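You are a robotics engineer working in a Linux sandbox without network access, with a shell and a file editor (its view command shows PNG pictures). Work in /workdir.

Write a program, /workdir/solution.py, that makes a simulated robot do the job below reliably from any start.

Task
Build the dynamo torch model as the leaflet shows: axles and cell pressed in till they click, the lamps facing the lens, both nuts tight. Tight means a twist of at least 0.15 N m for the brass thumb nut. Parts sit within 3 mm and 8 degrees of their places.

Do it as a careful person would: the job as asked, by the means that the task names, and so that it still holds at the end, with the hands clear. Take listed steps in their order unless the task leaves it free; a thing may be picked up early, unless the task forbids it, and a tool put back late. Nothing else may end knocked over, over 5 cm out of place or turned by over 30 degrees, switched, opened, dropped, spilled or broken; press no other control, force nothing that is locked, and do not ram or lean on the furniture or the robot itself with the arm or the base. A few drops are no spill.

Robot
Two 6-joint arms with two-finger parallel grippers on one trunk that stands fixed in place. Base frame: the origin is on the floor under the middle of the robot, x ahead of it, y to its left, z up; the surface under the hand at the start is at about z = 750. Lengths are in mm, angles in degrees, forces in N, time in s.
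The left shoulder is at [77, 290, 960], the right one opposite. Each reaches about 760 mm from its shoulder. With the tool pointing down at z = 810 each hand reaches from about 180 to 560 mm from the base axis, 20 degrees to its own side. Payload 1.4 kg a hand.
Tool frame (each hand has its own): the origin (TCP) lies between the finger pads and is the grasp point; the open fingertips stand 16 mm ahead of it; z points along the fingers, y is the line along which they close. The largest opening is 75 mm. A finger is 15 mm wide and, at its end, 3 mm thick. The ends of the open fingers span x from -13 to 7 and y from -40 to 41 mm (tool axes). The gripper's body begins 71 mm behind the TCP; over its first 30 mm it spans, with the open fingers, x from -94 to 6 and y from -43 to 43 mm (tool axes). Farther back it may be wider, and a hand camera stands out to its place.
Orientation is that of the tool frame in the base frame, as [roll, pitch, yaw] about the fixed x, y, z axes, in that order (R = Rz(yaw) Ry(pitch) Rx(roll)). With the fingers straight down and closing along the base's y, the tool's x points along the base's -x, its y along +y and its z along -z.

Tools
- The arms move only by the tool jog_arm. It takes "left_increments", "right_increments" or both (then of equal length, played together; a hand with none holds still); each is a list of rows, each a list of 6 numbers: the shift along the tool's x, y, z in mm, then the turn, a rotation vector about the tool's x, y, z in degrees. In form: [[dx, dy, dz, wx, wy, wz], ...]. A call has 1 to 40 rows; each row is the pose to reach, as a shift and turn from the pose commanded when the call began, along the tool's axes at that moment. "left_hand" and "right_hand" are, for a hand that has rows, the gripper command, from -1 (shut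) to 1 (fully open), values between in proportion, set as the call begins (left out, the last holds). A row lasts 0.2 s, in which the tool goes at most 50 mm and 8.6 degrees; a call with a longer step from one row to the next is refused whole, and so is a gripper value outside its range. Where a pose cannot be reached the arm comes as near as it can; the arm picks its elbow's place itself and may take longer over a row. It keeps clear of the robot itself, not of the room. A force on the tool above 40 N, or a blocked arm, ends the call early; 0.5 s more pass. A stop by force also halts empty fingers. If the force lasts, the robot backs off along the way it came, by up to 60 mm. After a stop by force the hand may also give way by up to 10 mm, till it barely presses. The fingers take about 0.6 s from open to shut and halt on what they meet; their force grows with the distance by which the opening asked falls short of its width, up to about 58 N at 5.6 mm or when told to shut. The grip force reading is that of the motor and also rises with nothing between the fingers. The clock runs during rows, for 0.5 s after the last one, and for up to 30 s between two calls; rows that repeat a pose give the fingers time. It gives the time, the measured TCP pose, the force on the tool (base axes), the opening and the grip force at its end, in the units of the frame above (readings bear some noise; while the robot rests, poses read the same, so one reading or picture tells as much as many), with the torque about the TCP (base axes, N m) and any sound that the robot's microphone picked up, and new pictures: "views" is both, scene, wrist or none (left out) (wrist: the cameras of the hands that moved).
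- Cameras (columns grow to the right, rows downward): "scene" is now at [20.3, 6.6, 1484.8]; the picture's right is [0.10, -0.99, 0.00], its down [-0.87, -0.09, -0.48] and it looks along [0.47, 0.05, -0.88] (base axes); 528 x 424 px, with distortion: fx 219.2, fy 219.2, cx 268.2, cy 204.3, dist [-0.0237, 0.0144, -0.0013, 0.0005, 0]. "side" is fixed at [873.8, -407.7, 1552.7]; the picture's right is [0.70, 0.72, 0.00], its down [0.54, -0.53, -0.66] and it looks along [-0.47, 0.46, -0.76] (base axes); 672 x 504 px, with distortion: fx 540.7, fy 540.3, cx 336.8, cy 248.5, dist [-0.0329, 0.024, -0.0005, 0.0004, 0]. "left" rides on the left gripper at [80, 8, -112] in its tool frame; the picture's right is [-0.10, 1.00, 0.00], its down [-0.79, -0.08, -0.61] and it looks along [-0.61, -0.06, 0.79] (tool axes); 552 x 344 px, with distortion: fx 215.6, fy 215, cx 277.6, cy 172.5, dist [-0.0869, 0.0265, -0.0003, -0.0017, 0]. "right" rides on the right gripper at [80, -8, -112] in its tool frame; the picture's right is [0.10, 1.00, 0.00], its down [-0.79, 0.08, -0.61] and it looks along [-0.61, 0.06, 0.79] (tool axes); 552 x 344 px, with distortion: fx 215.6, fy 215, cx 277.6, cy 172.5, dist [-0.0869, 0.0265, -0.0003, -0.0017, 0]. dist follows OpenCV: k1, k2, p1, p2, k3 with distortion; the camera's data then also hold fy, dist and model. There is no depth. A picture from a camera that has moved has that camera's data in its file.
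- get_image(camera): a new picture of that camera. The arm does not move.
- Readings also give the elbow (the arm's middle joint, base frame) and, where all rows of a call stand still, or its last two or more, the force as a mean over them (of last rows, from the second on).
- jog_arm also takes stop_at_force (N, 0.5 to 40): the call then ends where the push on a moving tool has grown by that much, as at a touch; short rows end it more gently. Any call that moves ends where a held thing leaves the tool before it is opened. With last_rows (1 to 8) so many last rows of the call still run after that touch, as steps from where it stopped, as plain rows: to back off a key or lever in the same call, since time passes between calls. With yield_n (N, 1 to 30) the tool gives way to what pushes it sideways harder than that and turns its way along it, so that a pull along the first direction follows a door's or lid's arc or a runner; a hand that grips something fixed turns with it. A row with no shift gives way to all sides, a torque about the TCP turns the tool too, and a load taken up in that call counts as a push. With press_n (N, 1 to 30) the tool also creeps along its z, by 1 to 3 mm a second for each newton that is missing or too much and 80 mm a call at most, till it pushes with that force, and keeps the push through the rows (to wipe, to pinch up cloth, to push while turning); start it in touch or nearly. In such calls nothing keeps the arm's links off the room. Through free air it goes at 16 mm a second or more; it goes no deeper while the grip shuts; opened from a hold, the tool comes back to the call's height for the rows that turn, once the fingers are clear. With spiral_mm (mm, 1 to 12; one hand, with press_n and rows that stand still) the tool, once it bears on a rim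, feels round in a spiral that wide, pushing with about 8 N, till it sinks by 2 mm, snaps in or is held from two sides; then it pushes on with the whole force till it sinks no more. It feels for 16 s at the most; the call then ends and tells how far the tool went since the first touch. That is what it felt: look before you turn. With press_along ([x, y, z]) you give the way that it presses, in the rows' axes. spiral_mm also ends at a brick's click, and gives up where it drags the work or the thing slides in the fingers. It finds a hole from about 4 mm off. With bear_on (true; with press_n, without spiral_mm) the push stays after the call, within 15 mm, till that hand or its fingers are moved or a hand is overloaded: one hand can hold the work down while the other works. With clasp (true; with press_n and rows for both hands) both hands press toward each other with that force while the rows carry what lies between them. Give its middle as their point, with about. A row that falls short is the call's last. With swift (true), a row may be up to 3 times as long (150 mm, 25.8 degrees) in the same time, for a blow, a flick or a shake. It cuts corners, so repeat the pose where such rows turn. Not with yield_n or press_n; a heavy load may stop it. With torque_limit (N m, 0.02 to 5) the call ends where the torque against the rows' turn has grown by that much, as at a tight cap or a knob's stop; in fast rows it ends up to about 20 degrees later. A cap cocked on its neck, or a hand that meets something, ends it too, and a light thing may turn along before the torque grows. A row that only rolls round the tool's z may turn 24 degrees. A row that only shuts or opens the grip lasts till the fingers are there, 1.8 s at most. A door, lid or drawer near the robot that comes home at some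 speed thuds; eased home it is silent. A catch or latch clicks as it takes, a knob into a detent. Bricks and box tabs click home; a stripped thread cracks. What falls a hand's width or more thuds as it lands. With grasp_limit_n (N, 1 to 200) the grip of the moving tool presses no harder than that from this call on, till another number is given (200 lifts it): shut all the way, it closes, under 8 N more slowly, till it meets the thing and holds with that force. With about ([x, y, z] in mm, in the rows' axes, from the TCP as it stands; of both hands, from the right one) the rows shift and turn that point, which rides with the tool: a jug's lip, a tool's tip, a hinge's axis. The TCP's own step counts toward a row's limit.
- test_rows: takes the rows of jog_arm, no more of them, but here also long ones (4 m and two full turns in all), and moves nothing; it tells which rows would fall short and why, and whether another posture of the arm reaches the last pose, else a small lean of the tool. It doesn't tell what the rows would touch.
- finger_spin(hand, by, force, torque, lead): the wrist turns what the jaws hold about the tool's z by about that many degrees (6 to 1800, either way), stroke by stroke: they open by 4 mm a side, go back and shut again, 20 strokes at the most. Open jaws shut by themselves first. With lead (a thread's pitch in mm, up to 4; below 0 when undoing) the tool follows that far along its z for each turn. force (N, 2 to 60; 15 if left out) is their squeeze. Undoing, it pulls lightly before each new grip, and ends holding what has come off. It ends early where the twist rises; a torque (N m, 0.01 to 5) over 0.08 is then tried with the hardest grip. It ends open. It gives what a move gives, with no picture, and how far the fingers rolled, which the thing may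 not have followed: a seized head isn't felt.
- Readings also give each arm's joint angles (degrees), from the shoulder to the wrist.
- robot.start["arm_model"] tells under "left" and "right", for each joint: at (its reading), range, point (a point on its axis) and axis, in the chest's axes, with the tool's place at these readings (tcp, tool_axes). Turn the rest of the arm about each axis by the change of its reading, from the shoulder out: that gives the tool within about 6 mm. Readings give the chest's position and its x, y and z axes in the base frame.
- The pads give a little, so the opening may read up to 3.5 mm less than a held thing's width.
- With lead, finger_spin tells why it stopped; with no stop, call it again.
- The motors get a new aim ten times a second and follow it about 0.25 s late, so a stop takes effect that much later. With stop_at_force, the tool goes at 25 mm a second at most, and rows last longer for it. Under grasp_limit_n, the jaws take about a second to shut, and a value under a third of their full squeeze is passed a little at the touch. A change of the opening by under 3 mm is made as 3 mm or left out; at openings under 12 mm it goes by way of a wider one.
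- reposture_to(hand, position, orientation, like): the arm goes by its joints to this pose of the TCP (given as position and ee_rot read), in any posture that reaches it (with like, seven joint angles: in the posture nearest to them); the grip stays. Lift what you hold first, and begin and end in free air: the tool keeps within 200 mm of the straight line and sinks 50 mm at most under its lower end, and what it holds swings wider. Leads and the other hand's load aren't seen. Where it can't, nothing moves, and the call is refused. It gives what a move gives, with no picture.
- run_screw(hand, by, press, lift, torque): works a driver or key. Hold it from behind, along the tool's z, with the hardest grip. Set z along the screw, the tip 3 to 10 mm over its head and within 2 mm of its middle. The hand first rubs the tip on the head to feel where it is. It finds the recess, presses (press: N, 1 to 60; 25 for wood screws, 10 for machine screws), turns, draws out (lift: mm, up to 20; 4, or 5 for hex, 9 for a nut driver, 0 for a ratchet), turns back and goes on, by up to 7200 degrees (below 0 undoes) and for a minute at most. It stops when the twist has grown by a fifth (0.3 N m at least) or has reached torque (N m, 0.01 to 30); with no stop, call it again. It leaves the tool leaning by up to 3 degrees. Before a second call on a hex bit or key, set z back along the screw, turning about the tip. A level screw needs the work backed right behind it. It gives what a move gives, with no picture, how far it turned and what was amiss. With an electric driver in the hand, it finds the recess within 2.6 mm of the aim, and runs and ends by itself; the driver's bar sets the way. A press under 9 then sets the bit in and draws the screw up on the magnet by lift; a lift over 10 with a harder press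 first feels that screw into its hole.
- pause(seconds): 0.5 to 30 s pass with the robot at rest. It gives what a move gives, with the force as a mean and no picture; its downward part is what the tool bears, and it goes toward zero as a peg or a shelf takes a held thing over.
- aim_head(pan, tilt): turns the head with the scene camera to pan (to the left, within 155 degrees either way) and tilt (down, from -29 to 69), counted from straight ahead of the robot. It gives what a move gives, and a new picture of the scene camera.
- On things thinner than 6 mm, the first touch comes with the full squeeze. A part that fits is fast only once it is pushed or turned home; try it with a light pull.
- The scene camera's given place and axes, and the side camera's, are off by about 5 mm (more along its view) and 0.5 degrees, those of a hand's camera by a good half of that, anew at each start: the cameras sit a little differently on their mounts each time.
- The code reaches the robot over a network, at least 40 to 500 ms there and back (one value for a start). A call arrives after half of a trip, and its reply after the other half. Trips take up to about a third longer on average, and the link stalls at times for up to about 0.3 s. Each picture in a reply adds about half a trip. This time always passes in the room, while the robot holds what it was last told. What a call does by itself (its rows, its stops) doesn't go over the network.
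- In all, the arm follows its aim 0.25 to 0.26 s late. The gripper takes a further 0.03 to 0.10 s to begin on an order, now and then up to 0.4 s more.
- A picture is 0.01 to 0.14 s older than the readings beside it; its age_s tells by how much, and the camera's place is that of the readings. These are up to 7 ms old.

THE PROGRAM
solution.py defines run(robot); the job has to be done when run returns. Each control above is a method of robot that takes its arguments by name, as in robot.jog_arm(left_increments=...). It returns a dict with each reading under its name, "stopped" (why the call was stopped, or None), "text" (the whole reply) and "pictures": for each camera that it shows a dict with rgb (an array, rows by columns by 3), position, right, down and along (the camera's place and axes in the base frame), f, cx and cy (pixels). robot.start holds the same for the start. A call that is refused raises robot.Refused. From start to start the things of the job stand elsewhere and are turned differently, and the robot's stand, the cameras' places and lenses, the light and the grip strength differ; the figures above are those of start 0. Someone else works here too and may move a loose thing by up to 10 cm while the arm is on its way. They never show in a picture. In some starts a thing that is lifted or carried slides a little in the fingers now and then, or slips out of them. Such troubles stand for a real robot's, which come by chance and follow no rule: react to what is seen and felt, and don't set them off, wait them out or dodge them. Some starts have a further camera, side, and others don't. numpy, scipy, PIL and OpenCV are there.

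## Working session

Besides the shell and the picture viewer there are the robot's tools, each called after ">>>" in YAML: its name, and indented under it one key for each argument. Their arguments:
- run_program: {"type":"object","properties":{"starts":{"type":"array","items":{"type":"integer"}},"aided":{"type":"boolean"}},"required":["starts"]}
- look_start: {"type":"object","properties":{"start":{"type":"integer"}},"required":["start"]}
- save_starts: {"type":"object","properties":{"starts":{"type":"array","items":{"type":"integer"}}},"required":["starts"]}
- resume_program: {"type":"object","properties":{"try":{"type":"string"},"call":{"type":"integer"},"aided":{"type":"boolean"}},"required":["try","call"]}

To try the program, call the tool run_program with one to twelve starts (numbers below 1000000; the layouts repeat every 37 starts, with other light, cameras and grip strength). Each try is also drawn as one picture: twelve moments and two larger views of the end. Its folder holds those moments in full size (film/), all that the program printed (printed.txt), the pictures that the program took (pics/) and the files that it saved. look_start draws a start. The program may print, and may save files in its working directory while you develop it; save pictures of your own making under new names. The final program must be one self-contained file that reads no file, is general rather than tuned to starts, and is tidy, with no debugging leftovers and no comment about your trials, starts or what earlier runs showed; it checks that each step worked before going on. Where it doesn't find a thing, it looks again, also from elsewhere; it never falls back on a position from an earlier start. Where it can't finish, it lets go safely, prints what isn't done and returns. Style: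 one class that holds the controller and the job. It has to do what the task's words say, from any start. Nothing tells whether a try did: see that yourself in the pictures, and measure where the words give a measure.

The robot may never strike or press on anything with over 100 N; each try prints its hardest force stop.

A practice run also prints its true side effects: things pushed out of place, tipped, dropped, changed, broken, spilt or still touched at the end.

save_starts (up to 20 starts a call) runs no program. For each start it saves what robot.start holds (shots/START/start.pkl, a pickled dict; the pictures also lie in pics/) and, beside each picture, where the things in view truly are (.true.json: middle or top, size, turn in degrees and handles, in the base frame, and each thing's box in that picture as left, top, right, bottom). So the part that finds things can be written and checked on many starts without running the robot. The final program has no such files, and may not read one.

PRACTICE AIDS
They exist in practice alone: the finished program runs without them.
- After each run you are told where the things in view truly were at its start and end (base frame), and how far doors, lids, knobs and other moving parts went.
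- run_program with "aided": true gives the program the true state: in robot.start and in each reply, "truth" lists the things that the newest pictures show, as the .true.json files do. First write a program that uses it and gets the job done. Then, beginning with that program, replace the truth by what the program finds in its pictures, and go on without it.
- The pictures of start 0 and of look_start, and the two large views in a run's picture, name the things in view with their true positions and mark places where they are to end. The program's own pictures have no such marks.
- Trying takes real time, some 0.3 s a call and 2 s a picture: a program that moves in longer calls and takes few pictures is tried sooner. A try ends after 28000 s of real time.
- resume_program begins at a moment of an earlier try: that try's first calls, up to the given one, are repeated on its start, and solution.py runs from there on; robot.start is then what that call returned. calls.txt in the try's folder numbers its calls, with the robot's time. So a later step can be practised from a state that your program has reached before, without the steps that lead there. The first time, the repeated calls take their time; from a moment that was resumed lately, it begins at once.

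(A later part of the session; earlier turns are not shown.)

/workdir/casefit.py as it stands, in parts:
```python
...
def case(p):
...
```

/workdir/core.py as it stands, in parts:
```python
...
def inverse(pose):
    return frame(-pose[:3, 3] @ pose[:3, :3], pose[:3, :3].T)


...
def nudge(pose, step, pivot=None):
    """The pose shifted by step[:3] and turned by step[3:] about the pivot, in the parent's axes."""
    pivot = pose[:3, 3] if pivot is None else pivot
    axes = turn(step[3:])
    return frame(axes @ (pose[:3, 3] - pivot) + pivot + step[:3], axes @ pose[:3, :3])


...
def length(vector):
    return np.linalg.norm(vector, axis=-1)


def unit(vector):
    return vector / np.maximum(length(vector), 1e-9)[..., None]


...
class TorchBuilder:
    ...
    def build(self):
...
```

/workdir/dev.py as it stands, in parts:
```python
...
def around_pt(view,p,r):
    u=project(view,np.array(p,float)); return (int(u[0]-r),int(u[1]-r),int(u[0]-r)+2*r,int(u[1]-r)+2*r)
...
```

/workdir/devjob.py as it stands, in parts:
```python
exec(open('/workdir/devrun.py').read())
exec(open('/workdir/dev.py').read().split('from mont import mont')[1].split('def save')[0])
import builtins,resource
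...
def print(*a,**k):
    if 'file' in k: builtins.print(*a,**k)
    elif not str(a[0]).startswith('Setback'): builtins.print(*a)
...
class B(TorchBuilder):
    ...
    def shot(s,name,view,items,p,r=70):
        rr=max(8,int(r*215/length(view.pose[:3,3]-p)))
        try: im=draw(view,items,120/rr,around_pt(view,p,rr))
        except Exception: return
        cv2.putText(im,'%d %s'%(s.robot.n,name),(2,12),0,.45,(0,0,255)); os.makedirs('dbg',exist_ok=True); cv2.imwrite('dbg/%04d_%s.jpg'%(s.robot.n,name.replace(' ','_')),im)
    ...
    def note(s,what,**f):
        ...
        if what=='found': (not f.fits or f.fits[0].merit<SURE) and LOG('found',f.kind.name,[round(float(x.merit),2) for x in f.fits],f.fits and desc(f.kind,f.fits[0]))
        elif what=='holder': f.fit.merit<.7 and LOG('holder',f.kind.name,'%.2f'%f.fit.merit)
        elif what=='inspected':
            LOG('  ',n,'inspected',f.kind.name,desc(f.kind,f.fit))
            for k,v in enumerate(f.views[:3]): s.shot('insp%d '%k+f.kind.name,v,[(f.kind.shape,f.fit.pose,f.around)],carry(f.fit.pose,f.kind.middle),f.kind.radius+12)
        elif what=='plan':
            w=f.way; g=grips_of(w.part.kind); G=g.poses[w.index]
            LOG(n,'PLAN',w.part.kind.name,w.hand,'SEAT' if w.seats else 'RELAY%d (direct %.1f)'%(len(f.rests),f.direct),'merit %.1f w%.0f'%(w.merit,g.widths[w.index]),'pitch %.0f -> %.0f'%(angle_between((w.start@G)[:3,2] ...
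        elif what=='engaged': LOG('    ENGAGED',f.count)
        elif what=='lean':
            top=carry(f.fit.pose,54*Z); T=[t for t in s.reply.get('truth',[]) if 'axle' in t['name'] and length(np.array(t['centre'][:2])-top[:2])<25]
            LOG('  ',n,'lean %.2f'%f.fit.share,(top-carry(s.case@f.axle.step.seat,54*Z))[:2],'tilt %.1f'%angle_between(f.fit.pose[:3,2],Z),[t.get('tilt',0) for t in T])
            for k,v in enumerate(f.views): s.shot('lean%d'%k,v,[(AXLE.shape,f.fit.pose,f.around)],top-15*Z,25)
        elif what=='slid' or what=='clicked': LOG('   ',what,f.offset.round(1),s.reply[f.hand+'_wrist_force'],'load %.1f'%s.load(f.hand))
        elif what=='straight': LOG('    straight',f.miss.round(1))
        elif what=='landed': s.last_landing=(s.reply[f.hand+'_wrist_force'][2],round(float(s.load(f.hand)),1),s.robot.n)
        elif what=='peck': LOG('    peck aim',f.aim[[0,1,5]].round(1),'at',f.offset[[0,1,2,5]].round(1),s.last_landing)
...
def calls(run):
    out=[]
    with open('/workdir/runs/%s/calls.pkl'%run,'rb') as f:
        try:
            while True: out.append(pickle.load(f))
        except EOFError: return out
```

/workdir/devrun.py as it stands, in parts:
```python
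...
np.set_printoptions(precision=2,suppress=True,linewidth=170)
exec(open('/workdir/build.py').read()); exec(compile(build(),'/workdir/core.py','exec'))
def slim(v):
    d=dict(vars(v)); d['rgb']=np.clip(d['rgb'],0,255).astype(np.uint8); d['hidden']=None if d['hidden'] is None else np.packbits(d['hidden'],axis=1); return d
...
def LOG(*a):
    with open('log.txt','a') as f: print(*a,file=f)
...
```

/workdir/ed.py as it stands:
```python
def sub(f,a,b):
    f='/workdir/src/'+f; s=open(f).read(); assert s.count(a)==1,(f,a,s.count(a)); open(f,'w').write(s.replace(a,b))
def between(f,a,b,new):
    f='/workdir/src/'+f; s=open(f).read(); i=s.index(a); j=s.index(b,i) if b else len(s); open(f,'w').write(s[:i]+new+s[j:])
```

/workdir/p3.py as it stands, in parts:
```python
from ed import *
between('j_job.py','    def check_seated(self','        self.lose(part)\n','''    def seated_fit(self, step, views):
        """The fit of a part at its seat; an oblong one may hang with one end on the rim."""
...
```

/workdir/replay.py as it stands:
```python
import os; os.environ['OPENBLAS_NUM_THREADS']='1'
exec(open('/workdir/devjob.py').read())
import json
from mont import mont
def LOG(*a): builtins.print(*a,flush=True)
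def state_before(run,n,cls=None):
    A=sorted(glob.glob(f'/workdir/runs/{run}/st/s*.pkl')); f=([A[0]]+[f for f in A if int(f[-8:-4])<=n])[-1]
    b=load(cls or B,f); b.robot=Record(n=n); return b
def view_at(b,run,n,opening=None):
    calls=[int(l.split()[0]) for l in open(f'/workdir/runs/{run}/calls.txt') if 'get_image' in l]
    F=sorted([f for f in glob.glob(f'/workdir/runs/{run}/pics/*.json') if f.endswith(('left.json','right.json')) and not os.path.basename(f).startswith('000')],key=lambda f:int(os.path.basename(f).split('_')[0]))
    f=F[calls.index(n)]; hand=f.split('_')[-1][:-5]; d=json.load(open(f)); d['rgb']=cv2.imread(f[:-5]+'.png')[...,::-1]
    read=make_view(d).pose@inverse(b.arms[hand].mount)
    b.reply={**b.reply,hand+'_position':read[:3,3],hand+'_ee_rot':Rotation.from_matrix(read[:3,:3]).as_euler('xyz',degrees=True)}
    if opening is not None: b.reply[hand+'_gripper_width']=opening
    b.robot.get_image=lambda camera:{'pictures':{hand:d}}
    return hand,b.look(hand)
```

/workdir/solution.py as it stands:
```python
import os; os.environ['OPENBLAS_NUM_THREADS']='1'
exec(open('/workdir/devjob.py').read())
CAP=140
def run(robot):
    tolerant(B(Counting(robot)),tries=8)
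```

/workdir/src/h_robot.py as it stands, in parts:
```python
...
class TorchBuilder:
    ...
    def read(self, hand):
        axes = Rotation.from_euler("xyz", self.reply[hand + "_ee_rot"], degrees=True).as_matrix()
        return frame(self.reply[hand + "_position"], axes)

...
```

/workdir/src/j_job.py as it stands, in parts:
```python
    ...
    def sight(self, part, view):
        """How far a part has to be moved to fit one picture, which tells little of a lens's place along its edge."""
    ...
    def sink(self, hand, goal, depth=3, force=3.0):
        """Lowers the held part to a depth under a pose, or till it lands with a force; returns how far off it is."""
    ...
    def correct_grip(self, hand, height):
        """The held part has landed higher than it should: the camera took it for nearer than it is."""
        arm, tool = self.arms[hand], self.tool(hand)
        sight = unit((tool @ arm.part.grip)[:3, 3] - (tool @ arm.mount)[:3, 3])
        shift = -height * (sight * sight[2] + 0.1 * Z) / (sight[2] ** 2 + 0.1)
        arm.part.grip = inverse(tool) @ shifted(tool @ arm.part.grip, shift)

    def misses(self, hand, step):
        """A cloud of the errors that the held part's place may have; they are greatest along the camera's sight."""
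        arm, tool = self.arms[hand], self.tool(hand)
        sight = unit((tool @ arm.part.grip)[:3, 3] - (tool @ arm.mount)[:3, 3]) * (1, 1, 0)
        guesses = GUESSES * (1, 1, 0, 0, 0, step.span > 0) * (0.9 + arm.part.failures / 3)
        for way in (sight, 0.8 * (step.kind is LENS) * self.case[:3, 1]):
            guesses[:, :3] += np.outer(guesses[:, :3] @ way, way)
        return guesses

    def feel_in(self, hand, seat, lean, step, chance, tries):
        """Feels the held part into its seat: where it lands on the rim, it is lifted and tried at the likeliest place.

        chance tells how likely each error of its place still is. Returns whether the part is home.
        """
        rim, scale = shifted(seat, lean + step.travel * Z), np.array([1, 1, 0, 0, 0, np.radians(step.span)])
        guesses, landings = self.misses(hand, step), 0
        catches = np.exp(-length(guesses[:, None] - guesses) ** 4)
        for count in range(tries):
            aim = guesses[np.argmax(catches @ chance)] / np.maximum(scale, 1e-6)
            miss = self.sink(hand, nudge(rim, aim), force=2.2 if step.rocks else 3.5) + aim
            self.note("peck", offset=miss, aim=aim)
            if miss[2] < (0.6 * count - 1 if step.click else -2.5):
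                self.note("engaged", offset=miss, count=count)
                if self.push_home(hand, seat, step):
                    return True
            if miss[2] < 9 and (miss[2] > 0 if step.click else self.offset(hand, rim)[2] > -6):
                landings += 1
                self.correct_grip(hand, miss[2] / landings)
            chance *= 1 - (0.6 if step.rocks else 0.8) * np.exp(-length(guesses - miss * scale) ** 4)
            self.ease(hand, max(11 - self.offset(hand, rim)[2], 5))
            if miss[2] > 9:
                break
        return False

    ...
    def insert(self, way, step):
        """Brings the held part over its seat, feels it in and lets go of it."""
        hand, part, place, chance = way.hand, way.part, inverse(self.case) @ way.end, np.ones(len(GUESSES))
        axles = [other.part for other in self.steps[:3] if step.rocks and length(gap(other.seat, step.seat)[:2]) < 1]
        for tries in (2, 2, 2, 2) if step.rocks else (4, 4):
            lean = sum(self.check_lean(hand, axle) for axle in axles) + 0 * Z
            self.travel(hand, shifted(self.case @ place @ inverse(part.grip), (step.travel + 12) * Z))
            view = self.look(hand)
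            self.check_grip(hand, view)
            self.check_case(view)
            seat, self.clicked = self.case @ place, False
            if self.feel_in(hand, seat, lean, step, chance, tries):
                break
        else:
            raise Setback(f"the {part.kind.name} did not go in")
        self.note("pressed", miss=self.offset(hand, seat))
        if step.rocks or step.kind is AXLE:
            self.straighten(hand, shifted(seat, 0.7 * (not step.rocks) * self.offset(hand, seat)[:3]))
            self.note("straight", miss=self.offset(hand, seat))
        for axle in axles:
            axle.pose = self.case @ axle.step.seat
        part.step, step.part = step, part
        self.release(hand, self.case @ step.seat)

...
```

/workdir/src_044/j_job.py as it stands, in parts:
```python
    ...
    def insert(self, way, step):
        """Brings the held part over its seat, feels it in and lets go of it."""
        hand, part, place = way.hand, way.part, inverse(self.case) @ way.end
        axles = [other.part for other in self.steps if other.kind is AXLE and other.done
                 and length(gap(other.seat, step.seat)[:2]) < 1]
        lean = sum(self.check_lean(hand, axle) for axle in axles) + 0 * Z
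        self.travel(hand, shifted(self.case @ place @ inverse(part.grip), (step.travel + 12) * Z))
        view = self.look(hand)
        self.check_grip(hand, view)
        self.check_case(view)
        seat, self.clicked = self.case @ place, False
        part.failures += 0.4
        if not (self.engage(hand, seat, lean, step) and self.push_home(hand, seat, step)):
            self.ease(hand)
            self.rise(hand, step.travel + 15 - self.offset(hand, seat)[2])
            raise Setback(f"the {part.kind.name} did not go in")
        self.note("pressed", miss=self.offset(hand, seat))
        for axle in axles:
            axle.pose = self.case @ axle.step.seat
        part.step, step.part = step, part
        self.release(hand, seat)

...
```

```bash
cd /workdir && python3 - <<'EOF'
from ed import *
sub('j_job.py','''    def feel_in(self, hand, seat, lean, step, chance, tries):''','''    def feel_in(self, hand, seat, lean, step, search, tries):''')
sub('j_job.py','''        chance tells how likely each error of its place still is. Returns whether the part is home.
''','''        search tells how likely each error of its place still is, and how the arm drifts aside on its way down.
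        Returns whether the part is home.
''')
sub('j_job.py','''            aim = guesses[np.argmax(catches @ chance)] / np.maximum(scale, 1e-6)
            miss = self.sink(hand, nudge(rim, aim), force=2.2 if step.rocks else 3.5) + aim
''','''            aim = guesses[np.argmax(catches @ search.chance)] / np.maximum(scale, 1e-6)
            miss = self.sink(hand, nudge(rim, aim - search.drift), force=2.2 if step.rocks else 3.5) + aim - search.drift
''')
sub('j_job.py','''            chance *= 1 - (0.6 if step.rocks else 0.8) * np.exp(-length(guesses - miss * scale) ** 4)
''','''            search.chance *= 1 - (0.6 if step.rocks else 0.8) * np.exp(-length(guesses - miss * scale) ** 4)
            search.drift[:2] = np.clip(search.drift + (miss - aim) / 2, -4, 4)[:2]
''')
sub('j_job.py','''        hand, part, place, chance = way.hand, way.part, inverse(self.case) @ way.end, np.ones(len(GUESSES))
''','''        hand, part, place = way.hand, way.part, inverse(self.case) @ way.end
        search = Record(chance=np.ones(len(GUESSES)), drift=np.zeros(6))
''')
sub('j_job.py','self.feel_in(hand, seat, lean, step, chance, tries)','self.feel_in(hand, seat, lean, step, search, tries)')
EOF
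python3 - <<'EOF'
exec(open('/workdir/replay.py').read())
C={c[0]:c for c in calls('047_start43')}
for n in (1221,1222,1223):
    c=C[n]; print(n,c[1],{k:(len(v) if 'incr' in k else v) for k,v in c[2].items()},c[3]['right_position'],c[3]['right_joint angles'],c[3]['left_position'],c[3]['stopped'],[l[:200] for l in c[3]['text'].split('\n') if not l.startswith(('left_','right_','chest','head','t:'))])
EOF
cat mock.py | cut -c1-200 | tail -12
```

```text
1221 jog_arm {'right_increments': 1, 'right_hand': -0.31199999999999994} [285.0, 175.8, 868.7] [71.1, 61.3, 0.0, 38.7, 78.7, 96.1, -109.0] [287.8, 501.9, 1005.8] None ["right joints allow a turn about the tool's z of: [10.0, 0.0]"]
1222 jog_arm {'right_increments': 17} [263.8, -231.1, 853.8] [28.8, 0.5, 0.0, 134.4, 46.5, 89.7, -61.7] [287.8, 501.8, 1005.8] None ["right joints allow a turn about the tool's z of: [200.0, -50.0]"]
1223 jog_arm {'right_increments': 3} [266.1, -236.3, 848.8] [27.7, 1.5, 0.0, 134.8, 45.5, 90.0, -62.8] [287.8, 501.8, 1005.8] None ["right joints allow a turn about the tool's z of: [200.0, -50.0]"]
                    q=qc=backward(ch,T); G=s.b.arms[h].part.grip; F=0
                    for _ in range(60):
                        tool,pt,ax=forward(ch,q); lev=np.cross(ax,(tool@G)[:3,3]-pt)[:,2]/1000; pen=s.floor-(true_tool(ch,s.b.arms[h].errors,q)@G)[2,3]
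                        F=max(0,F+.5*pen/1000/(lev@np.radians(lev/STIFFNESS))); q=.5*q+.5*(qc+F*lev/STIFFNESS)
                    T=forward(ch,q)[0]
                r[h+'_position']=T[:3,3]; r[h+'_ee_rot']=Rotation.from_matrix(T[:3,:3]).as_euler('xyz',degrees=True)
        return r
if __name__=='__main__':
    b=load(B,'runs/044_start0/st/s0143.pkl'); b.robot=m=Mock(b); hand='right'; part=b.arms[hand].part; b.arms[hand].lead=b.arms[hand].idle=np.zeros(6); step=b.steps[0]
    seat=part.way.end; b.travel(hand,shifted(seat@inverse(part.grip),20*Z)); m.floor=seat[2,3]+5
    print(b.feel_in(hand,seat,0*Z,step,np.ones(900),2),m.n); b.straighten(hand,seat); print(b.slide(hand,seat,True)); b.wiggle(hand,4); print(b.slide(hand,seat,True),m.n)
    b.release(hand,seat); b.travel(hand,b.park_pose(hand)); print(m.n)
```

```bash
cd /workdir && python3 - <<'EOF'
s=open('devjob.py').read()
s=s.replace("""        rr=max(8,int(r*215/length(view.pose[:3,3]-p)))
        try: im=draw(view,items,120/rr,around_pt(view,p,rr))""","""        try: rr=max(8,int(r*215/length(view.pose[:3,3]-p))); im=draw(view,items,120/rr,around_pt(view,p,rr))""")
s=s.replace("""        elif what=='engaged':""","""        elif what=='hung': f.hung.merit>f.fit.merit-.25 and LOG('    hung %.2f seated %.2f'%(f.hung.merit,f.fit.merit))
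        elif what=='engaged':""")
open('devjob.py','w').write(s)
EOF
cat > mkdev.py <<'EOF'
"""mkdev.py 'run body': a self-contained solution.py with the logging harness"""
import sys
exec(open('/workdir/build.py').read())
run=open('/workdir/devrun.py').read().replace("exec(open('/workdir/build.py').read()); exec(compile(build(),'/workdir/core.py','exec'))\n",'')
draw=open('/workdir/dev.py').read().split('from mont import mont')[1].split('def save')[0]
job=open('/workdir/devjob.py').read().split('\n',2)[2]
open('/workdir/solution.py','w').write("import os; os.environ['OPENBLAS_NUM_THREADS']='1'\n"+build()+'\n'+run+'\n'+draw+'\n'+job+'\n'+sys.argv[1].replace('\\n','\n')+'\n')
EOF
python3 mkdev.py 'CAP=20\ndef run(robot):\n    b=warm(robot,"047"); tolerant(b,tries=3,skip=[k for k in range(19) if k not in (9,13)])'; python3 -c "
import ast;ast.parse(open('/workdir/solution.py').read())"; grep -n "open(" solution.py | cut -c1-120; head -20 src/a_geometry.py
```

```text
2378:    with open(name,'wb') as f: _P(f).dump(d)
2380:    d=_U(open(name,'rb')).load(); b=cls.__new__(cls); vars(b).update(d); b.robot=robot
2400:    with open('log.txt','a') as f: print(*a,file=f)
2431:            with open('calls.pkl','ab') as f: pickle.dump((s.n,k,a,{x:y for x,y in out.items() if x not in('picture
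2530:    with open('/workdir/runs/%s/calls.pkl'%run,'rb') as f:
"""Builds the dynamo torch model with two arms, guided by their wrist cameras."""
from types import SimpleNamespace as Record

import cv2
import numpy as np
from scipy.optimize import least_squares
from scipy.sparse.csgraph import dijkstra
from scipy.spatial.transform import Rotation

X, Y, Z = np.eye(3)


# ---------------------------------------------------------------- rigid frames (mm, degrees)

def turn(vector):
    """Rotation matrix of a rotation vector."""
    return cv2.Rodrigues(np.radians(np.asarray(vector, float)))[0]


def turn_of(matrix):
```

>>> run_program:
  starts: [40]
  aided: true

```text
start 40: the program ran to its end; ended at 175 s after 114 calls; force stops 0; side effects: none; picture: runs/048_start40/film.png
truly, at the start (base frame, mm): torch model case middle [355.0, 95.0, 805.0], turned -90.0 degrees; toothed lever middle [313.0, 398.0, 765.0], turned -16.0 degrees; black pinion middle [560.0, 482.0, 761.0], turned -80.0 degrees; copper coil middle [217.0, 70.0, 766.0], turned -143.0 degrees; model flywheel middle [493.0, 320.0, 766.0], turned -5.0 degrees; short white pinion middle [207.0, 235.0, 767.0], turned -113.0 degrees; yellow gear middle [467.0, 415.0, 769.0], turned -90.0 degrees; red switch block middle [236.0, -9.0, 770.0], turned -142.0 degrees; lamp board middle [273.0, -111.0, 780.0], turned 175.0 degrees; model reflector middle [386.0, -321.0, 760.0], turned -154.0 degrees; model lens middle [337.0, -245.0, 780.0], turned -90.0 degrees; spacer sleeve middle [375.0, -117.0, 784.0], turned -55.0 degrees; spacer sleeve middle [332.0, -217.0, 784.0], turned 142.0 degrees; clear cover middle [492.0, 95.0, 776.0], turned -90.0 degrees; steel axle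 middle [487.0, -120.0, 787.0], turned -90.0 degrees; steel axle middle [487.0, -175.0, 787.0], turned -90.0 degrees
truly, at the end (base frame, mm): torch model case middle [355.0, 95.0, 805.0], turned -90.0 degrees; toothed lever middle [313.0, 398.0, 765.0], turned -16.0 degrees; black pinion middle [560.0, 482.0, 761.0], turned -80.0 degrees; copper coil middle [217.0, 70.0, 766.0], turned -143.0 degrees; model flywheel middle [493.0, 320.0, 766.0], turned -5.0 degrees; short white pinion middle [207.0, 235.0, 767.0], turned -113.0 degrees; yellow gear middle [467.0, 415.0, 769.0], turned -90.0 degrees; red switch block middle [331.0, 37.0, 796.0], turned -92.0 degrees; lamp board middle [273.0, -111.0, 780.0], turned 175.0 degrees; model reflector middle [386.0, -321.0, 760.0], turned -154.0 degrees; model lens middle [412.0, -206.0, 780.0], turned -66.0 degrees; spacer sleeve middle [375.0, -117.0, 784.0], turned -55.0 degrees; spacer sleeve middle [332.0, -217.0, 784.0], turned 142.0 degrees; clear cover middle [492.0, 95.0, 776.0], turned -90.0 degrees; steel axle middle [487.0, -120.0, 787.0], turned -90.0 degrees; steel axle middle [487.0, -175.0, 787.0], turned -90.0 degrees
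undone [0, 1, 2, 3, 4, 5, 6, 7, 8, 10, 11, 12, 13, 14, 15, 16, 17, 18]
```

```bash
cd /workdir; cut -c1-170 runs/048_start40/log.txt | sed -E 's/ +/ /g'
```

```text
06:29 #2 t6 cpu0 STEP 9 switch try 0
#2 PLAN switch left SEAT merit 5.8 w24 pitch 0 -> 0 tcp [-0. -3. 30.] from [236. -9. 761.] to [331. 37. 786.] cpu 0.3
 #5 sight m1.23 [ 0.6 0.1 -0. 0. -0. -0. ] [([236.0, -9.0, 770.0], 0)]
 #12 closed 23.1 60.0
 #15 grip 0.59 n29 [ 1.5 0. 0. -0. 0.1 0. ] slid 0.63 
 peck aim [-0.1 0. -0.5] at [-0.5 0.2 -5. -0.5] (0.4, 0.1, 23)
 ENGAGED 0
 slid [-0.2 0.3 -0.4 -0.2 -0.3 -0.2] [0.5, -1.0, 5.3] load 3.9
 #27 pressed [-0.2 0.3 -0.4 -0.2 -0.3 -0.2] (0.4, 0.1, 23)
 #33 verify m1.06 [ 0.1 0.1 -0.1 0.5 0.2 -0.9] [([331.0, 37.0, 796.0], 0)]
06:29 #33 t47 cpu2 STEP 13 lens try 0
#33 PLAN lens right SEAT merit 6.3 w5 pitch 1 -> 0 tcp [-0. -7. 46.] from [ 336. -245. 760.] to [367. -38. 786.] cpu 0.8
 #37 sight m0.94 [ 1. -0.2 0. -0. 0. -0.1] [([337.0, -245.0, 780.0], 0)]
 #42 closed 3.9 59.8
 #45 grip 0.39 n14 [-1.3 -0.8 -0. 0.1 0. -1.2] slid 0.44 
 peck aim [-0.2 0. -0.3] at [ 3.6 -1.3 14.9 1.3] (-0.3, 0.0, 45)
 #48 grip 0.31 n15 [-0.3 -1. 0. 0.1 -0. -1. ] slid 0.24 
 peck aim [-0.2 0. -0.3] at [ 2.4 0.3 16.2 0.9] (-0.5, 0.0, 48)
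#49 SETBACK the lens did not go in
06:30 #51 t76 cpu4 STEP 13 lens try 1
#51 PLAN lens right SEAT merit 6.0 w5 pitch 1 -> 0 tcp [-0. -7. 46.] from [ 336. -245. 760.] to [367. -38. 788.] cpu 3.7
 #53 grip 0.22 n11 [ 0.2 0.1 -0. 0. 0. 0.3] slid 0.31 [-1. -0.9 -0.6 0.1 -0.7 -4.6]
 peck aim [-0.2 0. -0.4] at [ 0.8 2.2 16.9 0.4] (-0.1, 0.0, 53)
 #56 grip 0.22 n10 [-0.1 0.1 -0. -0. 0. 0.2] slid 0.33 [ 2.3 -0.9 -0.2 -0. 12.2 -3.5]
 peck aim [-0.2 0. -0.4] at [ 0.7 2. 17.9 0.2] (0.1, 0.0, 56)
#57 SETBACK the lens did not go in
06:30 #59 t89 cpu8 STEP 13 lens try 2
#59 PLAN lens right RELAY1 (direct 0.1) merit 6.9 w5 pitch 1 -> 0 tcp [-0. -7. 46.] from [ 336. -245. 760.] to [ 391. -236. 760.] cpu 3.9
 #61 grip 0.10 n3 [-0.3 -0.7 0. 0.1 -0. -1.7] slid 0.05 
 #80 inspected lens m1.15 [ 388. -237. 780.] t0 flat
#80 PLAN lens right SEAT merit 7.4 w5 pitch 8 -> 8 tcp [0. 8. 6.] from [ 388. -237. 800.] to [367. -38. 827.] cpu 0.5
 #83 sight m0.59 [-0.1 0.8 -0. -0. -0. -0. ] [([389.0, -237.0, 780.0], 0)]
 #86 closed 3.9 60.2
 #89 grip 0.52 n29 [-0.3 0.1 -0. 0.1 -0. -0.2] slid 0.54 
 peck aim [-0.2 0. -0.3] at [ 4.7 0.2 16.8 0.2] (0.5, 0.0, 89)
 #92 grip 0.54 n29 [ 0.1 0. -0. 0. 0. 0.2] slid 0.60 
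 peck aim [-0.1 0. -0.3] at [ 0.1 -0.8 11.9 0.1] (0.0, 0.0, 92)
#93 SETBACK the lens did not go in
#93 GAVE UP 13 lens
 #97 grip 0.74 n34 [-0.1 0. -0. 0.1 0. 0. ] slid 0.74 
END #114 t174 cpu21 rss239
```

```bash
cd /workdir && python3 - <<'EOF'
from ed import *
sub('j_job.py','''        sight = unit((tool @ arm.part.grip)[:3, 3] - (tool @ arm.mount)[:3, 3]) * (1, 1, 0)
        guesses =''','''        sight = unit((tool @ arm.part.grip)[:3, 3] - (tool @ arm.mount)[:3, 3])
        guesses =''')
sub('j_job.py','''        for way in (sight, 0.8 * (step.kind is LENS) * self.case[:3, 1]):
            guesses[:, :3] += np.outer(guesses[:, :3] @ way, way)
''','''        for way in (sight[:2], 0.8 * (step.kind is LENS) * self.case[:2, 1]):
            guesses[:, :2] += np.outer(guesses[:, :2] @ way, way)
''')
EOF
python3 mkdev.py 'CAP=20\ndef run(robot):\n    b=warm(robot,"047"); tolerant(b,tries=3,skip=[k for k in range(19) if k not in (0,13)])'
```

```text
(no output)
```

>>> run_program:
  starts: [38]
  aided: true

```text
start 38: the program ran to its end; ended at 101 s after 68 calls; force stops 0; side effects: none; picture: runs/049_start38/film.png
truly, at the start (base frame, mm): torch model case middle [355.0, 145.0, 805.0], turned -90.0 degrees; toothed lever middle [275.0, 398.0, 765.0], turned -69.0 degrees; black pinion middle [162.0, 489.0, 761.0], turned -84.0 degrees; copper coil middle [392.0, 360.0, 766.0], turned -90.0 degrees; model flywheel middle [497.0, 295.0, 766.0], turned 89.0 degrees; short white pinion middle [380.0, 432.0, 767.0], turned -63.0 degrees; yellow gear middle [504.0, 418.0, 769.0], turned 55.0 degrees; red switch block middle [216.0, -1.0, 770.0], turned -126.0 degrees; lamp board middle [357.0, -46.0, 780.0], turned -99.0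 degrees; model reflector middle [513.0, -260.0, 760.0], turned -79.0 degrees; model lens middle [337.0, -195.0, 780.0], turned -90.0 degrees; spacer sleeve middle [285.0, -103.0, 784.0], turned 24.0 degrees; spacer sleeve middle [278.0, -197.0, 784.0], turned 131.0 degrees; clear cover middle [492.0, 145.0, 776.0], turned -90.0 degrees; steel axle middle [487.0, -70.0, 787.0], turned -90.0 degrees; steel axle middle [487.0, -125.0, 787.0], turned -90.0 degrees
truly, at the end (base frame, mm): torch model case middle [355.0, 145.0, 805.0], turned -90.0 degrees; toothed lever middle [275.0, 398.0, 765.0], turned -69.0 degrees; black pinion middle [162.0, 489.0, 761.0], turned -84.0 degrees; copper coil middle [392.0, 360.0, 766.0], turned -90.0 degrees; model flywheel middle [497.0, 295.0, 766.0], turned 89.0 degrees; short white pinion middle [380.0, 432.0, 767.0], turned -63.0 degrees; yellow gear middle [504.0, 418.0, 769.0], turned 55.0 degrees; red switch block middle [216.0, -1.0, 770.0], turned -126.0 degrees; lamp board middle [357.0, -46.0, 780.0], turned -99.0 degrees; model reflector middle [513.0, -260.0, 760.0], turned -79.0 degrees; model lens middle [367.0, 12.0, 806.0], turned -90.0 degrees; spacer sleeve middle [285.0, -103.0, 784.0], turned 24.0 degrees; spacer sleeve middle [278.0, -197.0, 784.0], turned 131.0 degrees; clear cover middle [492.0, 145.0, 776.0], turned -90.0 degrees; steel axle middle [371.0, 215.0, 805.0], turned 61.0 degrees; steel axle middle [487.0, -125.0, 787.0], turned -90.0 degrees
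undone [1, 2, 3, 4, 5, 6, 7, 8, 9, 10, 11, 12, 14, 15, 16, 17, 18]
```

```bash
cd /workdir; cut -c1-150 runs/049_start38/log.txt | sed -E 's/ +/ /g'
```

```text
06:33 #2 t7 cpu1 STEP 0 axle try 0
#2 PLAN axle left SEAT merit 4.9 w8 pitch 30 -> 30 tcp [-5. 0. 3.] from [481. -69. 814.] to [367. 216. 832.] cpu 1.6
 #5 sight m1.31 [ 3.1 0.9 -0. 0. -0. 0. ] [([487.0, -70.0, 787.0], 0), ([487.0, -125.0, 787.0], 0)]
 #11 closed 6.6 51.0
 #14 grip 0.76 n11 [ 1. -0.1 0. -0. -0. -0. ] slid 0.79 
 peck aim [-0.1 -0.1 0. ] at [ 0.4 -0.2 -3.5 -0.2] (1.5, 0.8, 22)
 ENGAGED 0
 #26 jog_arm t43 {} | heard: snap
 clicked [-2.6 -0.8 -5. -0.6 1. 0.2] [1.7, 0.1, 8.3] load 11.8
 #26 pressed [-2.2 -0.9 -5. -0.6 1. 0.2] (1.5, 0.8, 22)
 straight [-0.9 -1. -2.4 0. -0.3 0.1]
 #35 verify m0.65 [ 0.1 0.1 -0.5 0.3 -0.3 -0. ] [([371.0, 215.0, 805.0], 1)]
06:34 #35 t53 cpu3 STEP 13 lens try 0
#35 PLAN lens right SEAT merit 6.4 w5 pitch 0 -> 0 tcp [-0. -7. 46.] from [ 330. -196. 761.] to [361. 12. 786.] cpu 0.6
 #39 sight m0.82 [ 1.6 1.1 0. 0. 0. -0.1] [([337.0, -195.0, 780.0], 0)]
 #45 closed 4.0 51.3
 #48 grip 0.46 n17 [-0.5 -0.6 -0. 0.1 0. -1. ] slid 0.60 [ 2.2 -0.7 0.6 0.2 10.5 -1. ]
 peck aim [-0.2 0. -0.3] at [-0.2 -0.9 -5. -0.1] (-0.4, 0.6, 54)
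 ENGAGED 0
 slid [ 0.9 -1. -1.2 0.1 -0.1 0.3] [0.1, 0.7, 6.5] load 4.5
 #60 pressed [ 0.9 -1. -1.2 0.1 -0.1 0.3] (-0.4, 0.6, 54)
 #66 verify m1.29 [ 0.3 0.3 -0.4 0.1 -0.2 -0.6] [([367.0, 12.0, 806.0], 0)]
END #68 t100 cpu5 rss224
```

```bash
cd /workdir && rm -rf src_050 && cp -r src src_050 && python3 mkdev.py 'CAP=150\ndef run(robot):\n    tolerant(B(Counting(robot)),tries=10)' && tail -4 solution.py && df -h /workdir | tail -1 && du -sh runs
```

```text
CAP=150
def run(robot):
    tolerant(B(Counting(robot)),tries=10)
/dev/vda        252G  7.9G   74G  10% /
6.1G	runs
```

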